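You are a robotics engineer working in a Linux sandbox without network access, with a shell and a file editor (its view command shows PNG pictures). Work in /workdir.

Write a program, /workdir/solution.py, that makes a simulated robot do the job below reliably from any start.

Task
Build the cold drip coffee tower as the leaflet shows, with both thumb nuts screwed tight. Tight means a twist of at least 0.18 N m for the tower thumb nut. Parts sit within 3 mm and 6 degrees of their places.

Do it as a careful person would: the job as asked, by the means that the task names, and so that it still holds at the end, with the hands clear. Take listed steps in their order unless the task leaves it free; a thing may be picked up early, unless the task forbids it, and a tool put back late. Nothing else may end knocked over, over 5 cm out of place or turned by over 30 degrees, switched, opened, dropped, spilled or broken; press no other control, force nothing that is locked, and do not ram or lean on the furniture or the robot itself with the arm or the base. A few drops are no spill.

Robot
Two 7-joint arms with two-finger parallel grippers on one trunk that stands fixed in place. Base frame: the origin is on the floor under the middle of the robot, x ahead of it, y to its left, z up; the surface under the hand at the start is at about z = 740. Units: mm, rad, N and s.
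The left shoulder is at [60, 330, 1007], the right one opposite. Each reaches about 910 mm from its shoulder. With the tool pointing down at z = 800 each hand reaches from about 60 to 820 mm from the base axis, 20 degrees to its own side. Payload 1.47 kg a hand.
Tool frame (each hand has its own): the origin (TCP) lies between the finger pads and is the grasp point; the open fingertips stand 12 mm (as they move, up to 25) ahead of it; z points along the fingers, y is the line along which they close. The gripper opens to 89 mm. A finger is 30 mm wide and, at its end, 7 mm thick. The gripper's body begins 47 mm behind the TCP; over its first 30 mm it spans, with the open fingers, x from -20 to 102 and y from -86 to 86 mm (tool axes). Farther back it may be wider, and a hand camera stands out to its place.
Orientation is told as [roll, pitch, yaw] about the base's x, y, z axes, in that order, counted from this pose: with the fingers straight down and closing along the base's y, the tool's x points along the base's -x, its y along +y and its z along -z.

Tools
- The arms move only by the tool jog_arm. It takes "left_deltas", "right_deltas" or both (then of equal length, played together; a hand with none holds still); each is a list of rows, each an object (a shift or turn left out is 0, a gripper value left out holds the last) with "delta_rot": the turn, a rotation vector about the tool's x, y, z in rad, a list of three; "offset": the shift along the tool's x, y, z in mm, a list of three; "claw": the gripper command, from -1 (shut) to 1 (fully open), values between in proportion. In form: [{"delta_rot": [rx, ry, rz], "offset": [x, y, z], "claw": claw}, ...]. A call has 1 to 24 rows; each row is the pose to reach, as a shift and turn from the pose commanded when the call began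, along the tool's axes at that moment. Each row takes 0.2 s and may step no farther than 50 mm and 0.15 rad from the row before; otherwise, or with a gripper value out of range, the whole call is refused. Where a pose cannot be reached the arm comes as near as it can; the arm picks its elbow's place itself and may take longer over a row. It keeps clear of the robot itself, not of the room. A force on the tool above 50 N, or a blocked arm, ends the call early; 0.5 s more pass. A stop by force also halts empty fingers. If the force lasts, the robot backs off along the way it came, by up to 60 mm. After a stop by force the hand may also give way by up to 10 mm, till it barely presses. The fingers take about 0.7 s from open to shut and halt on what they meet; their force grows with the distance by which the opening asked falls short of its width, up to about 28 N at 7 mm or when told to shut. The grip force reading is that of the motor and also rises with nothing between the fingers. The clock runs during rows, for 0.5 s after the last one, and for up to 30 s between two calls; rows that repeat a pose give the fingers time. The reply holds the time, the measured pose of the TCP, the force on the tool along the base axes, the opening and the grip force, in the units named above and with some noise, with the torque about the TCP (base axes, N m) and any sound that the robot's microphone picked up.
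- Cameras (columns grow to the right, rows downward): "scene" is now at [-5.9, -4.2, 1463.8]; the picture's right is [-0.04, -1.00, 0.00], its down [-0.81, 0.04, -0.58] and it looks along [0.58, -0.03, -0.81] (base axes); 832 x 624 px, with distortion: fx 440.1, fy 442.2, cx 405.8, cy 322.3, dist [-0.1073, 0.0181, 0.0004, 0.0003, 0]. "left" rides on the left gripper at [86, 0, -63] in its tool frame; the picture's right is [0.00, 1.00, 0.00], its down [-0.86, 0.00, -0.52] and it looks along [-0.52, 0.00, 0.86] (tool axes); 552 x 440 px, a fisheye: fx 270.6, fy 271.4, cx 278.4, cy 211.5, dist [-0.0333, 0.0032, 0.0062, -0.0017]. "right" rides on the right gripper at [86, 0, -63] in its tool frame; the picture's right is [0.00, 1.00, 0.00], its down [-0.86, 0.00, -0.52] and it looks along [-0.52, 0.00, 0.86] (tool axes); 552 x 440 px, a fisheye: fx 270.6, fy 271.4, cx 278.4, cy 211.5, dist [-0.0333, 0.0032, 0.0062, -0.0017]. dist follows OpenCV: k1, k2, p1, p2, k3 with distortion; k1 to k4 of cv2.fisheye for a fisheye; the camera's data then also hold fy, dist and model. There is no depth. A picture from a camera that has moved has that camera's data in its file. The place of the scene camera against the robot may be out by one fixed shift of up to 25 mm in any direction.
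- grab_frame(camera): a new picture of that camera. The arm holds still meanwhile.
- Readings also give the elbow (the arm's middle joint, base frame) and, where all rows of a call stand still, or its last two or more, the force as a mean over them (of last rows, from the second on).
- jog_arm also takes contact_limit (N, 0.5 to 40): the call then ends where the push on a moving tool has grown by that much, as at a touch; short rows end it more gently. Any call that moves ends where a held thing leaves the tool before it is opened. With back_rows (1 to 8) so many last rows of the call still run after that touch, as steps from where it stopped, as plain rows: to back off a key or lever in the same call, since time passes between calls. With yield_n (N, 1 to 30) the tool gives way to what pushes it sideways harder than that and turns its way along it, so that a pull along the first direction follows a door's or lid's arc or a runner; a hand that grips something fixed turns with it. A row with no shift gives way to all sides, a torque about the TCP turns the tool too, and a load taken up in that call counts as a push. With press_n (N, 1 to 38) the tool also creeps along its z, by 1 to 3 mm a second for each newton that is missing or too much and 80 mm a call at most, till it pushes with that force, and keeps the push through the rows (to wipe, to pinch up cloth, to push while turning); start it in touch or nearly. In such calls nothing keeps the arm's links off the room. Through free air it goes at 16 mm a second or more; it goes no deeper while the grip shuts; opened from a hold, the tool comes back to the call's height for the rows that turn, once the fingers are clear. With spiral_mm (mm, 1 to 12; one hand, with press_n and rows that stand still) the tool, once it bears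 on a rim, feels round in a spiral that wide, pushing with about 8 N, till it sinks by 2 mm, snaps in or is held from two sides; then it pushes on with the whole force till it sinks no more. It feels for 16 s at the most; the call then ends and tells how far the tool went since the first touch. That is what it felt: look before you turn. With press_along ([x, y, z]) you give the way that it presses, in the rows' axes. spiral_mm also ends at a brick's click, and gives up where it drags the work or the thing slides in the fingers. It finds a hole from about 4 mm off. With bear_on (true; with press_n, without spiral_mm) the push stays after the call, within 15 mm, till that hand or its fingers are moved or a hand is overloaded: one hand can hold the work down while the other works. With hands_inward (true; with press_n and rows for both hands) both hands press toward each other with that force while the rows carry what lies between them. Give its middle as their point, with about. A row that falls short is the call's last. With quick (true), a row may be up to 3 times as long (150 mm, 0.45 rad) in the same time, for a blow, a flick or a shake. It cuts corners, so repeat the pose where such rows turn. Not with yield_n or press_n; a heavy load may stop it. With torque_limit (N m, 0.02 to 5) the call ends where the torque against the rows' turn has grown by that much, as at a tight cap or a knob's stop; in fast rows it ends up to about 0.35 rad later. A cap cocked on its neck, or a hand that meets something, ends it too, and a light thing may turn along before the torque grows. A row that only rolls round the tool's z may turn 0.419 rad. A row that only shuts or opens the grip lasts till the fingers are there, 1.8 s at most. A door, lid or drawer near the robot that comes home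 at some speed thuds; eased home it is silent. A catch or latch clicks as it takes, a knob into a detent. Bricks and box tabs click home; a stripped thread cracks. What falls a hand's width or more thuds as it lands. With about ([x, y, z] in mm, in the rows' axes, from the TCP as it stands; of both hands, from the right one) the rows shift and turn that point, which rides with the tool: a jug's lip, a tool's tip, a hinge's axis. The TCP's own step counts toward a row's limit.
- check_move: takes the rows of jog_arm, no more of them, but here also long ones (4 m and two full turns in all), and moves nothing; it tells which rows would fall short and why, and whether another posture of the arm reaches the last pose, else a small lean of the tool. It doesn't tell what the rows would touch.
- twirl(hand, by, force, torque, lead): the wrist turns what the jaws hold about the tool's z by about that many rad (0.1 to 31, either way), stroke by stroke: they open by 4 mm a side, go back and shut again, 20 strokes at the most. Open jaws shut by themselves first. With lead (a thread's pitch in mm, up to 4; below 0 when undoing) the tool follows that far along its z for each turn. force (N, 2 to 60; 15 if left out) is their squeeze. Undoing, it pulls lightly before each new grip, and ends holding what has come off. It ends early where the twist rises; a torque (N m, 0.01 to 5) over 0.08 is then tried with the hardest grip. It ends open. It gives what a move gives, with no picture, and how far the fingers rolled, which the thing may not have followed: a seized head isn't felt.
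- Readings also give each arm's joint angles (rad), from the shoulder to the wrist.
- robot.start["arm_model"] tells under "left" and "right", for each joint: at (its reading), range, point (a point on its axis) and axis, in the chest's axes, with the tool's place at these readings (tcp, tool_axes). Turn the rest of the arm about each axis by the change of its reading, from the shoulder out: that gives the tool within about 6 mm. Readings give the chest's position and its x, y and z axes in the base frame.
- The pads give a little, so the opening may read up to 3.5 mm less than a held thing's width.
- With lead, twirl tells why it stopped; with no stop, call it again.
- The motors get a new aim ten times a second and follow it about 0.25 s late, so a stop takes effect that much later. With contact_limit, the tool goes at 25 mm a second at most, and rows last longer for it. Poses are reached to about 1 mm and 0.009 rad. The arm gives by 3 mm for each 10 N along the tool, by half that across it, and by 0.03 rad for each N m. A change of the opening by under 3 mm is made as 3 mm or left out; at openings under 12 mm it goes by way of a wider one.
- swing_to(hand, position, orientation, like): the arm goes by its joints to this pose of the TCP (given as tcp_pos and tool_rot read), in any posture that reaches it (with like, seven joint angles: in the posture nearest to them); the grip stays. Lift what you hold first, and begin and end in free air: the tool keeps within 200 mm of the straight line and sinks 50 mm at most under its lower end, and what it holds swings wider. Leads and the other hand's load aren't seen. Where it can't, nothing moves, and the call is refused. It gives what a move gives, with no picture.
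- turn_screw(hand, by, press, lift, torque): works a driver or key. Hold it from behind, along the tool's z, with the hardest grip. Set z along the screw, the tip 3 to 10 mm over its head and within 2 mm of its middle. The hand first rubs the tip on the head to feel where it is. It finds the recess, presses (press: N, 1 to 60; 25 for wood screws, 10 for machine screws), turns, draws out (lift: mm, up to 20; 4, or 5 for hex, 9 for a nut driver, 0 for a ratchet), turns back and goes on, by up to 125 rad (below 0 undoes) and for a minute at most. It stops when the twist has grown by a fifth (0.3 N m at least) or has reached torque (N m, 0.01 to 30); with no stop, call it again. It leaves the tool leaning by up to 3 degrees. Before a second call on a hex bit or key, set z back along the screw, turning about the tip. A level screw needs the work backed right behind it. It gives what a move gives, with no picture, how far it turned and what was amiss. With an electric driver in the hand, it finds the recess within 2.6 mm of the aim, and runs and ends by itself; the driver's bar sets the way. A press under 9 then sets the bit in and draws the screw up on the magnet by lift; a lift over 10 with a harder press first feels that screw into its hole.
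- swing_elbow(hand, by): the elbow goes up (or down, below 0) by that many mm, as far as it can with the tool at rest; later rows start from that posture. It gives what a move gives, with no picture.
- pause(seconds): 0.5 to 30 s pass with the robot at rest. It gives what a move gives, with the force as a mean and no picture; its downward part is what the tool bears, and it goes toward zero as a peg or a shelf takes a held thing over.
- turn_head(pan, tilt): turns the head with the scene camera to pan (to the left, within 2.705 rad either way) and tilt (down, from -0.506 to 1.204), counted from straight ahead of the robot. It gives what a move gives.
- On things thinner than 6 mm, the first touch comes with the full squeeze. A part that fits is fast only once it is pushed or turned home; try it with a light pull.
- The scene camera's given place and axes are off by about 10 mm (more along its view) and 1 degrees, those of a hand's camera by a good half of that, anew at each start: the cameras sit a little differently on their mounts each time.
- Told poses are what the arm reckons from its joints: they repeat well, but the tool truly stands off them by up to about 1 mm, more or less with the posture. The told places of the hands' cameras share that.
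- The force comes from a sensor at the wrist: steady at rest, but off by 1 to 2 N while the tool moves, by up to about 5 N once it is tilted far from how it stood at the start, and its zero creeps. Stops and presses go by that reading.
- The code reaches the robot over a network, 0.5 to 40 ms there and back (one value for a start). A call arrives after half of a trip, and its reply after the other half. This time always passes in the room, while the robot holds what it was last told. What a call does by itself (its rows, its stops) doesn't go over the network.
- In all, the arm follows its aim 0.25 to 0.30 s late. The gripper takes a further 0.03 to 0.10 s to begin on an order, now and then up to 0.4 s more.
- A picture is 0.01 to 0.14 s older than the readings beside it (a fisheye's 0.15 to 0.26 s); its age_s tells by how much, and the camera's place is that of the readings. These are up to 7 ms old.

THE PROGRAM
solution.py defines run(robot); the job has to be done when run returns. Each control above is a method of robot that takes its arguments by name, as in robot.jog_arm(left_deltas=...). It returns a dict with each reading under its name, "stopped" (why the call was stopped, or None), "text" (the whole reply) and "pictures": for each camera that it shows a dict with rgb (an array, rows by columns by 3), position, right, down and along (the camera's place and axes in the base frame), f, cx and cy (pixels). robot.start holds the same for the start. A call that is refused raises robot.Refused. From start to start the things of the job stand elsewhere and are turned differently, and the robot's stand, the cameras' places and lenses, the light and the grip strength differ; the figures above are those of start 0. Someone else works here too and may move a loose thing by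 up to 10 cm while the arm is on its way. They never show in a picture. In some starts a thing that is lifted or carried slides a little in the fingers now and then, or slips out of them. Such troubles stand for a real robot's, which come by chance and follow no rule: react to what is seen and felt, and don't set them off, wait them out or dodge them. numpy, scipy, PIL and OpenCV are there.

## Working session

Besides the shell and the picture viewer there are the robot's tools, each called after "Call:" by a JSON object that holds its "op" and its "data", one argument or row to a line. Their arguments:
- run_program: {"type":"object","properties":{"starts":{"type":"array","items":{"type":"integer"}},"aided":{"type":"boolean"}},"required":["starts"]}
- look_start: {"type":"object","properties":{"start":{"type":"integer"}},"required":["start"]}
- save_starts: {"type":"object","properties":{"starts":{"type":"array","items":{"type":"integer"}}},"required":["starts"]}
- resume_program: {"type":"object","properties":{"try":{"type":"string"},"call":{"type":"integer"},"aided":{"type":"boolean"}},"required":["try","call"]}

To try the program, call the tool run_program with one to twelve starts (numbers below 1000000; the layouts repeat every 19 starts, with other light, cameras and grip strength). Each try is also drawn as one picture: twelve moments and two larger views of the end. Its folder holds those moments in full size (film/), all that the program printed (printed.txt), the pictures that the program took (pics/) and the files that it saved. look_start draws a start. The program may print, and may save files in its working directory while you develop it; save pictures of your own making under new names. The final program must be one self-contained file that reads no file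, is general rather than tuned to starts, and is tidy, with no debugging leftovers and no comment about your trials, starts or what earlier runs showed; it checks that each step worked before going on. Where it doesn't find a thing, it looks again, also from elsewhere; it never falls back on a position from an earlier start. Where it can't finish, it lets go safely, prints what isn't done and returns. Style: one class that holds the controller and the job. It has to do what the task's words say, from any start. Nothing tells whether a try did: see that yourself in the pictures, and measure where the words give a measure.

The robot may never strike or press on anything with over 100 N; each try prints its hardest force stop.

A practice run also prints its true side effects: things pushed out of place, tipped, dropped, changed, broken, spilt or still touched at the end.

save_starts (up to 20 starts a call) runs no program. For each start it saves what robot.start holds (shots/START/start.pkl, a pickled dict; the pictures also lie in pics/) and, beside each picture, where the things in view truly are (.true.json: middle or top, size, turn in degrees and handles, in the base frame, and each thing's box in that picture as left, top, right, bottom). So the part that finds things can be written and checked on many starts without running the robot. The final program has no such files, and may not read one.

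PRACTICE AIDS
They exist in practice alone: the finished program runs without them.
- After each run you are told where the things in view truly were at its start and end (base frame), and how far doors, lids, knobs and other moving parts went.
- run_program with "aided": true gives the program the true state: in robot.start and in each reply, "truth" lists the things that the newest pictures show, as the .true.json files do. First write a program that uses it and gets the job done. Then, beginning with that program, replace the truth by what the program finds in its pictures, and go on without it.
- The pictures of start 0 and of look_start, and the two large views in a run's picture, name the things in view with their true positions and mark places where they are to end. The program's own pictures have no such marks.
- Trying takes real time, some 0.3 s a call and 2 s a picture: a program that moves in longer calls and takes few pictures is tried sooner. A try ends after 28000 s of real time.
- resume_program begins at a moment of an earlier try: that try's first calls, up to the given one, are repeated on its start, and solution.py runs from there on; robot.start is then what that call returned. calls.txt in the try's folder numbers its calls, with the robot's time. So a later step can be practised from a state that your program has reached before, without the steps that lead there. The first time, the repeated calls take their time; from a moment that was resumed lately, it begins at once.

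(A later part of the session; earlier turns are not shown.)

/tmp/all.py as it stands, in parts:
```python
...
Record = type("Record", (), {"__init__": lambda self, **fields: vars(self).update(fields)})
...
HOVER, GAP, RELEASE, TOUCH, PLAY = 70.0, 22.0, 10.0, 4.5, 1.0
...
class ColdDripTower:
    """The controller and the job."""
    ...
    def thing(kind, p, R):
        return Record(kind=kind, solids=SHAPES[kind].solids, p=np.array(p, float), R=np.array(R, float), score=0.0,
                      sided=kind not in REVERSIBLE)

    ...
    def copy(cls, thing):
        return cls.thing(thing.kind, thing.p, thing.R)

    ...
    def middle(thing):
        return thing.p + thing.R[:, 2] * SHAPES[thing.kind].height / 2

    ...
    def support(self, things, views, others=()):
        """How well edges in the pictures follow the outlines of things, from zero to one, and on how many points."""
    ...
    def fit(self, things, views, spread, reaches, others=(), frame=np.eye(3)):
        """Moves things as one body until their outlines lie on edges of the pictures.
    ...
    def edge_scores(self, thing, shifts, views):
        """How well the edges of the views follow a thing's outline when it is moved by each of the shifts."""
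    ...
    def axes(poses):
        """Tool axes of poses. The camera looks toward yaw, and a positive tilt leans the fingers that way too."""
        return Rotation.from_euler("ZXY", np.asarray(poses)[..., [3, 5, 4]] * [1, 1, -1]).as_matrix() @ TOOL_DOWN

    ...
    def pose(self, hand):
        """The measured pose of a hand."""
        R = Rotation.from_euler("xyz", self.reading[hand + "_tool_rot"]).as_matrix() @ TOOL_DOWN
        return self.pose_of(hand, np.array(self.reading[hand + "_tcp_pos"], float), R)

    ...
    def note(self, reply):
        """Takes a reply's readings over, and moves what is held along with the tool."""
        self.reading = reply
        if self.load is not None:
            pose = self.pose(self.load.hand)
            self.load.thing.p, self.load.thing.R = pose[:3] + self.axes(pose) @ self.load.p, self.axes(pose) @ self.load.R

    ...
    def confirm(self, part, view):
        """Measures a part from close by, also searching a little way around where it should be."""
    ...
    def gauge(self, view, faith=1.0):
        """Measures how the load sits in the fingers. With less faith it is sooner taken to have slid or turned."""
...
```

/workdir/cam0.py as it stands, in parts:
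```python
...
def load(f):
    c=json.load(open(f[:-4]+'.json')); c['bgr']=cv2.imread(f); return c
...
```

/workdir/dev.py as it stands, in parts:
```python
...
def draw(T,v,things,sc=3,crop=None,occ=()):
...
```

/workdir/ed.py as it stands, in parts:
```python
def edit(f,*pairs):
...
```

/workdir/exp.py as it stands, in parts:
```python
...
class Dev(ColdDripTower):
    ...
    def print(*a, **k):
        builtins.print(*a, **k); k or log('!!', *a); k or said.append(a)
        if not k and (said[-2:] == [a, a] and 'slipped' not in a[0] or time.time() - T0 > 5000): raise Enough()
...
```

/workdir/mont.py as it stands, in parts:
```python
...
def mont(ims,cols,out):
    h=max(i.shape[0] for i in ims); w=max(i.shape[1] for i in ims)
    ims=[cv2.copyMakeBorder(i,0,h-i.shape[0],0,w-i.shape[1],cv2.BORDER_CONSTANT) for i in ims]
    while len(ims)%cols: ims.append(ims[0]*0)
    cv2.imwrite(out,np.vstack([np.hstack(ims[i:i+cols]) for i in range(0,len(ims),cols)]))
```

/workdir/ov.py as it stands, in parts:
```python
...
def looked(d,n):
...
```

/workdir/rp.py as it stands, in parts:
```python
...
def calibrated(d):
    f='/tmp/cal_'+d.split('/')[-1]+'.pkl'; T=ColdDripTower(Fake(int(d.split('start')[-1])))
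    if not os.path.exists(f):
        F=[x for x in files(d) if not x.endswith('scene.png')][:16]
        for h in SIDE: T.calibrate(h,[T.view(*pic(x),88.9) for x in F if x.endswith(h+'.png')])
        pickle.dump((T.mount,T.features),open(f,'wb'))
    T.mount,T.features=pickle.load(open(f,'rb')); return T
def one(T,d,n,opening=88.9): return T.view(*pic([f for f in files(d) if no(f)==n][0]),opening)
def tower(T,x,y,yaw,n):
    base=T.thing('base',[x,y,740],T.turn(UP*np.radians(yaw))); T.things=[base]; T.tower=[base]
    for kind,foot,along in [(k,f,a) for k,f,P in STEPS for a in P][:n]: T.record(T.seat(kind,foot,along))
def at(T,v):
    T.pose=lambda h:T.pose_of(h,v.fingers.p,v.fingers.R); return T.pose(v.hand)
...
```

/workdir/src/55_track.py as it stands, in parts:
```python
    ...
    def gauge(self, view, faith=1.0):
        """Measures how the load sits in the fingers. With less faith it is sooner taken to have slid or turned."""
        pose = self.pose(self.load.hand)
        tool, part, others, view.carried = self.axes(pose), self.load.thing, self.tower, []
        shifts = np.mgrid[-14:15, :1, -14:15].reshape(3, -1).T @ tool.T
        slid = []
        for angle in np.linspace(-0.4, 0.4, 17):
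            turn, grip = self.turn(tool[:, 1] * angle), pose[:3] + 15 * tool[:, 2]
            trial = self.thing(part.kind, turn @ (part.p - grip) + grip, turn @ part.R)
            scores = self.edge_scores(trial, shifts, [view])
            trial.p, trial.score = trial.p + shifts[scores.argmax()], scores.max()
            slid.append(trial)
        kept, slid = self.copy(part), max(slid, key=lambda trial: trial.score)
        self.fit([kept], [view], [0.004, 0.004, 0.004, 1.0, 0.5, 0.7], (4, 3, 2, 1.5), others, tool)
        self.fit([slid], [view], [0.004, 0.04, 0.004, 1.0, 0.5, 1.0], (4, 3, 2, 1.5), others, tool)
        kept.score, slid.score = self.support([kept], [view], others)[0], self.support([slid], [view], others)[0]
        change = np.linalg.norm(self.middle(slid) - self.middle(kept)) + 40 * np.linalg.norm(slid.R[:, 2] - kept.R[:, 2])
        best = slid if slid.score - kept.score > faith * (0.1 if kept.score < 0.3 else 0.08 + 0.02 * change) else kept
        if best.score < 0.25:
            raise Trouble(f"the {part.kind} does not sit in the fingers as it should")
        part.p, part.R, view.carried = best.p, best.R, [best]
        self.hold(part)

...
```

View /workdir/pics/m.png

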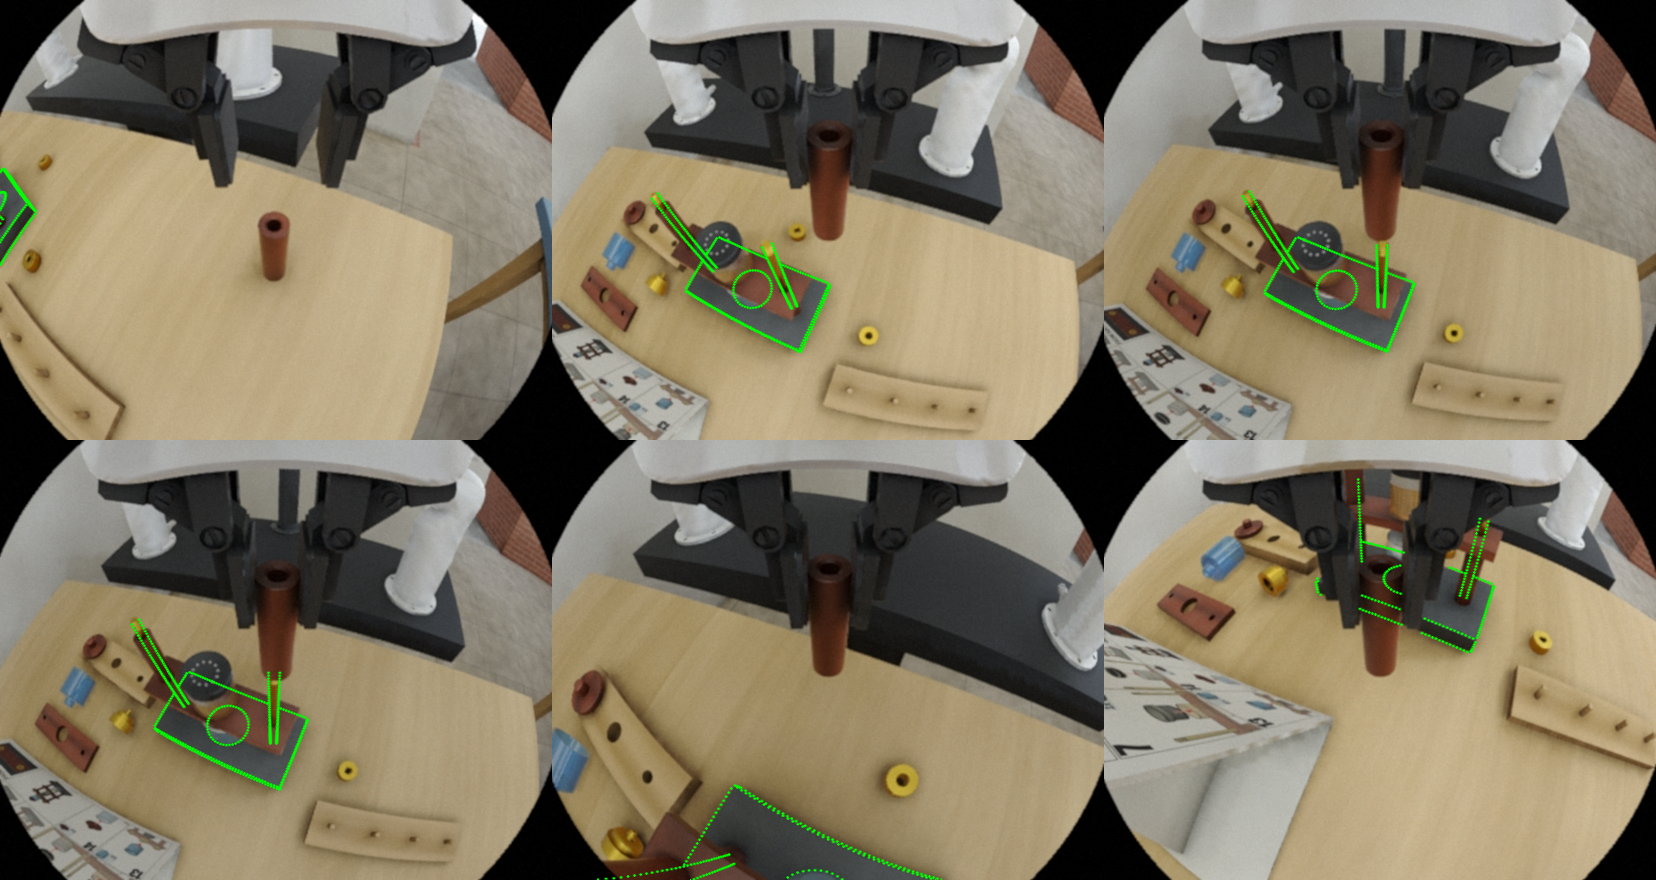

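```bash
cd /workdir && export OMP_NUM_THREADS=1 && cat > r6.py <<'EOF'
from rp import *
d='runs/026_start109'; T=calibrated(d); tower(T,451,74,85,8)
v=one(T,d,339,38); pose=at(T,v); t=T.thing('post',[341,506,740],np.eye(3)); T.things.append(t); T.confirm(t,v); print(t.p)
pick=np.r_[t.p[:2],pose[2]-HOVER,pose[3:]]; p,R=(t.p-pick[:3])@T.axes(pick),T.axes(pick).T@t.R; print('grasp',p,R[:,2])
T.load=Record(hand='left',thing=t,p=p,R=R,width=20)
sup=T.support
def s(th,V,o=()):
    r=sup(th,V,o); print('   ',(th[0].p-pose[:3])@T.axes(pose),(T.axes(pose).T@th[0].R)[:,2],np.round(r[0],2),r[1]); return r
T.support=s; ims=[]
for n in (348,350,362,368,376,382):
    v=one(T,d,n,19.5); pose=at(T,v); T.note({}); 
    if n==348: ims.append(draw(T,v,[t],4,560))
    T.gauge(v); print(n,T.load.p,T.load.R[:,2]); ims.append(draw(T,v,[t],4,560))
mont(ims[:3],3,'pics/m.png')
EOF
python r6.py; sed -n 305,325p runs/026_start109/calls.txt | tr '\n' ' '
```

```text
[341.13 506.03 740.  ]
grasp [-0.17  0.35 80.22] [ 0. -0. -1.]
    [-0.92  0.11 80.95] [ 0. -0. -1.] 0.54 52
    [-2.33  0.11 83.35] [-0. -0. -1.] 0.68 53
348 [-2.33  0.11 83.35] [-0. -0. -1.]
    [-2.53  0.13 83.5 ] [-0. -0. -1.] 0.68 53
    [-4.05  0.13 86.38] [-0.02 -0.   -1.  ] 0.64 55
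350 [-2.53  0.13 83.5 ] [-0. -0. -1.]
    [-2.3  -0.14 83.77] [ 0. -0. -1.] 0.38 53
    [-5.    0.06 82.87] [-0.02 -0.   -1.  ] 0.6 53
362 [-5.    0.06 82.87] [-0.02 -0.   -1.  ]
    [-5.05  0.13 82.9 ] [-0.02 -0.   -1.  ] 0.66 53
    [-4.63  0.1  82.21] [-0.02 -0.   -1.  ] 0.64 53
368 [-5.05  0.13 82.9 ] [-0.02 -0.   -1.  ]
    [-4.89  0.01 82.8 ] [-0.02 -0.   -1.  ] 0.69 53
    [-4.87  0.01 82.76] [-0.02 -0.   -1.  ] 0.69 53
376 [-4.89  0.01 82.8 ] [-0.02 -0.   -1.  ]
    [-4.9  -0.01 82.75] [-0.02 -0.   -1.  ] 0.65 53
    [-4.41 -0.03 81.74] [-0.01 -0.   -1.  ] 0.64 53
382 [-4.9  -0.01 82.75] [-0.02 -0.   -1.  ]
305 624.6 s jog_arm 306 624.6 s grab_frame 307 625.9 s jog_arm 308 625.9 s grab_frame 309 628.0 s jog_arm 310 628.0 s grab_frame 311 629.8 s jog_arm 312 634.8 s jog_arm 313 638.7 s jog_arm 314 640.0 s jog_arm 315 641.2 s jog_arm 316 642.6 s jog_arm 317 646.4 s jog_arm 318 649.9 s jog_arm 319 653.3 s jog_arm 320 656.8 s jog_arm 321 656.8 s grab_frame 322 657.9 s jog_arm 323 661.7 s jog_arm 324 665.1 s jog_arm 325 666.5 s jog_arm 
```

View /workdir/pics/m.png

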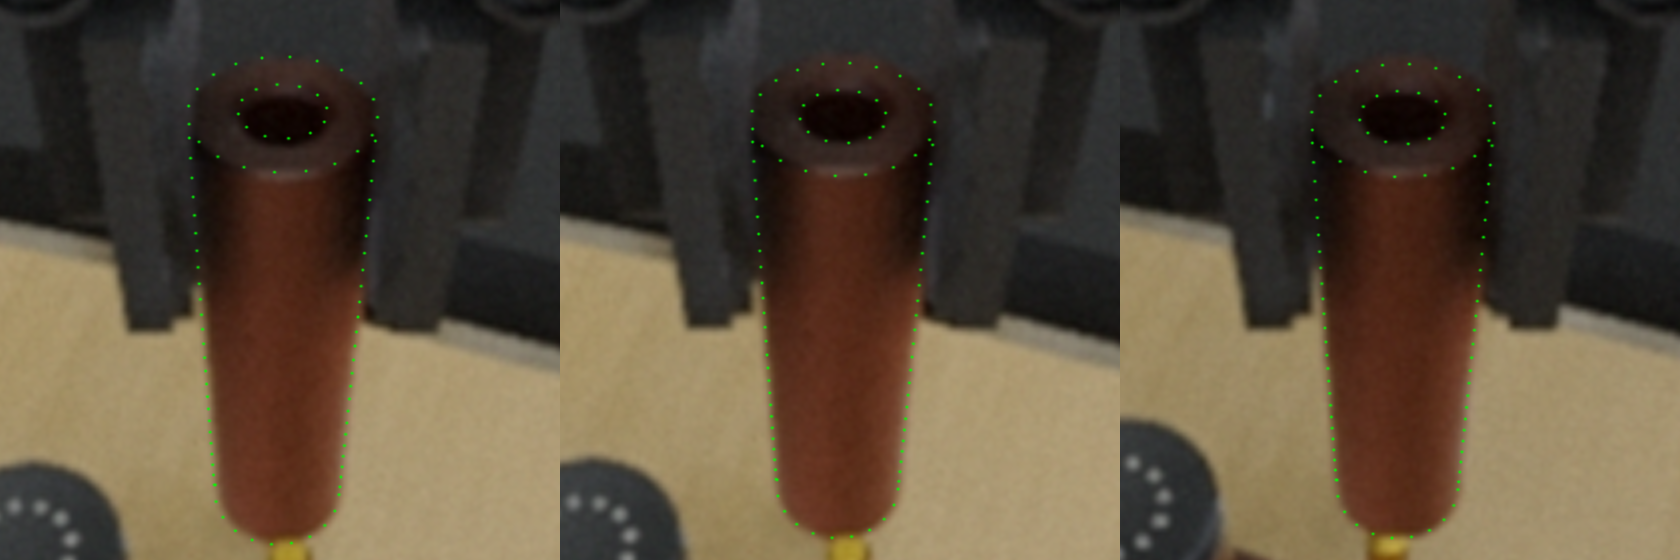

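```bash
cd /workdir && export OMP_NUM_THREADS=1 && python - <<'EOF'
from ed import edit
edit('src/55_track.py',
(('''        shifts = np.mgrid[-14:15, :1, -14:15]''','''        if best.score < 0.25:'''),
'''        shifts, kept, trials = np.mgrid[-14:15, :1, -14:15].reshape(3, -1).T @ tool.T, self.copy(part), []
        self.fit([kept], [view], [0.004, 0.004, 0.004, 1.0, 0.5, 0.7], (4, 3, 2, 1.5), others, tool)
        kept.score = self.support([kept], [view], others)[0]
        for angle in np.linspace(-0.4, 0.4, 17):
            turn, grip = self.turn(tool[:, 1] * angle), pose[:3] + 15 * tool[:, 2]
            trial = self.thing(part.kind, turn @ (part.p - grip) + grip, turn @ part.R)
            trial.p += shifts[(self.edge_scores(trial, shifts, [view]) - 0.01 * np.linalg.norm(shifts, axis=1)).argmax()]
            self.fit([trial], [view], [0.004, 0.03, 0.004, 1.0, 0.5, 1.0], (4, 3, 2, 1.5), others, tool)
            trial.score = self.support([trial], [view], others)[0]
            trial.change = np.linalg.norm(self.middle(trial) - self.middle(kept)) + 40 * np.linalg.norm(trial.R[:, 2] - kept.R[:, 2])
            trials.append(trial)
        slid = max(trials, key=lambda trial: trial.score - 0.01 * trial.change)
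        best = slid if slid.score - kept.score > faith * (0.1 + 0.04 * slid.change * (kept.score > 0.36)) else kept
'''))
EOF
grep -n "best.score < 0.25" -B3 -A4 src/55_track.py; cat ed.py
cat > c2.py <<'EOF'
from ov import *
import re
exec(compile(open('src_bak9/55_track.py').read().join(['class Old(ColdDripTower):\n','']),'old','exec'))
def logged(d):
    L=open(d+'/log.txt').read().split('\n'); n=None
    for i,l in enumerate(L):
        m=re.search(r'pic \w+ no\.(\d+)',l)
        if m: n=int(m.group(1))
        if l.startswith('  gauge') and L[i+1].startswith('  gauge'): yield n
if __name__=='__main__':
  for d in sorted(glob.glob('runs/02[345]_*'))[int(sys.argv[1])::int(sys.argv[2])]:
    for n in logged(d):
        T,v,part=looked(d,n); p0,R0=part.p.copy(),part.R.copy(); F=v.fingers; res=[]
        for g in (Old.gauge,ColdDripTower.gauge):
            part.p,part.R=p0.copy(),R0.copy()
            try: g(T,v); res.append(((part.p-p0)@F.R,np.degrees(np.linalg.norm(part.R[:,2]-R0[:,2])),v.carried[0].score))
            except Trouble: res.append((np.zeros(3)+99,0,0))
        if np.linalg.norm(res[0][0]-res[1][0])>1.0 or np.linalg.norm(res[1][0])>3: print(d[5:],n,part.kind,*[f'{a.round(1)} t{b:.1f} s{c:.2f}' for a,b,c in res],flush=True)
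EOF
cat /tmp/c1_*.txt | cut -c1-250
```

```text
134-            trials.append(trial)
135-        slid = max(trials, key=lambda trial: trial.score - 0.01 * trial.change)
136-        best = slid if slid.score - kept.score > faith * (0.1 + 0.04 * slid.change * (kept.score > 0.36)) else kept
137:        if best.score < 0.25:
138-            raise Trouble(f"the {part.kind} does not sit in the fingers as it should")
139-        part.p, part.R, view.carried = best.p, best.R, [best]
140-        self.hold(part)
141-
def edit(f,*pairs):
    f='/workdir/'+f; s=open(f).read()
    for a,b in pairs:
        if isinstance(a,tuple):
            i=s.index(a[0]); a=s[i:s.index(a[1],i)] if a[1] else s[i:]
        assert s.count(a)==1,(f,s.count(a),a[:70])
        s=s.replace(a,b)
    open(f,'w').write(s)
026_start110 MISS [('post', [611.0, 272.0, 760.0], 90)] odd [] ['post']
026_start108 MISS [('flask', [500.0, -211.0, 770.0], 35)] odd ['flask(498,-209,z739,t34 s0.51)'] []
026_start111 MISS [] odd [] []
026_start109 MISS [('nozzle', [499.0, -83.0, 759.0], 90), ('flask', [496.0, -204.0, 766.0], 90)] odd ['flask(498,-202,z740,t90 s0.38)'] ['nozzle']
```

```bash
cd /workdir && ls && wc -l src/*.py && ps aux | grep c1.py
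```

```text
__pycache__
build.sh
c1.py
c2.py
cam0.py
crop.py
dev.py
dr.py
dry.py
dump.py
e1.py
e2.py
e3.py
e4.py
e5.py
ed.py
end023.txt
exp.py
final_026.py
geom_chamfer.txt
good_018.py
good_023.py
good_024.py
good_025.py
kin.py
lib0.py
ls_pics.py
mm.py
mon.sh
mont.py
ov.py
ov2.py
pics
pk.py
q.py
qs.py
r1.py
r2.py
r3.py
r4.py
r5.py
r6.py
rp.py
runs
sc.py
shots
solution.py
src
src_bak6
src_bak7
src_bak8
src_bak9
st.py
start0
t1.py
t10.py
t11.py
t12.py
t13.py
t14.py
t15.py
t16.py
t17.py
t18.py
t2.py
t20.py
t21.py
t22.py
t23.py
t24.py
t25.py
t26.py
t27.py
t28.py
t29.py
t3.py
t30.py
t31.py
t32.py
t33.py
t34.py
t35.py
t36.py
t37.py
t38.py
t39.py
t4.py
t5.py
t6.py
t7.py
t8.py
t9.py
vis0.py
[ctx5] done: carried occluder, least_turn settle, loosen(), stray_guesses/fillings (t23.py test), uint8 colours
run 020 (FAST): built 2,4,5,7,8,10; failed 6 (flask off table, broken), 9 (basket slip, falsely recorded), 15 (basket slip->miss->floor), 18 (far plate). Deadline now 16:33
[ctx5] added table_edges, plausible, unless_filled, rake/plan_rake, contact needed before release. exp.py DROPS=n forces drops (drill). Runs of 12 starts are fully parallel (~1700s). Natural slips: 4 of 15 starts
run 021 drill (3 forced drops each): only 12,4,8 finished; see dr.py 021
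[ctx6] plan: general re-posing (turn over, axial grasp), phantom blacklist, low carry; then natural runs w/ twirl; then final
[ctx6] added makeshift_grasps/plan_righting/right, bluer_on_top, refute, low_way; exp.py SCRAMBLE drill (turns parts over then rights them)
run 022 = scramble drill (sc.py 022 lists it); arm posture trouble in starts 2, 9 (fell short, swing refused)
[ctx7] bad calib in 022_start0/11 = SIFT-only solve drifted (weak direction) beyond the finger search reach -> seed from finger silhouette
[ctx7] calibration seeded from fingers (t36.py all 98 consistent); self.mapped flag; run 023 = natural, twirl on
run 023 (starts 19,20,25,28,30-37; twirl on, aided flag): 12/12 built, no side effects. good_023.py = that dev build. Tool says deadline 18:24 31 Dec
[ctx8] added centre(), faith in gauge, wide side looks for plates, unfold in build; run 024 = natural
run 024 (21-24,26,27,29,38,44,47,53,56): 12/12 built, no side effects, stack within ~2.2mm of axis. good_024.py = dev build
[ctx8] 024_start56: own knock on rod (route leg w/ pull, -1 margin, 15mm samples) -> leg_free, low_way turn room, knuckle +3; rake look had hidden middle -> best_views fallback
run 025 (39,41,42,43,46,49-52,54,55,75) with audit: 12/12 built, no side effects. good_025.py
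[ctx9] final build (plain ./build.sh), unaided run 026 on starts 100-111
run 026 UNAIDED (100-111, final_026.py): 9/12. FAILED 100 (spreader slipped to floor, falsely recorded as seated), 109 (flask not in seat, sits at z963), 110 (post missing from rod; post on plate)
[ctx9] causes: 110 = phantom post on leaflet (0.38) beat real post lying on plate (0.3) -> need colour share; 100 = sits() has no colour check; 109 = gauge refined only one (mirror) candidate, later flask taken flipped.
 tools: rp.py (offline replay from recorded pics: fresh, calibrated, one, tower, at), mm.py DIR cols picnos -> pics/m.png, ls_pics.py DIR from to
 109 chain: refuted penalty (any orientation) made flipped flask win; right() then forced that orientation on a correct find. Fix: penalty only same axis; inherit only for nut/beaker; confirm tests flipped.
   130 src/00_head.py
   156 src/10_geom.py
   170 src/20_camera.py
    73 src/30_fit.py
   309 src/35_find.py
   242 src/40_arm.py
   269 src/50_plan.py
   169 src/55_track.py
   339 src/60_job.py
     3 src/99_tail.py
  1860 total
agent    11332  0.0  0.0   4320  2668 ?        S    01:46   0:00 grep c1.py
```

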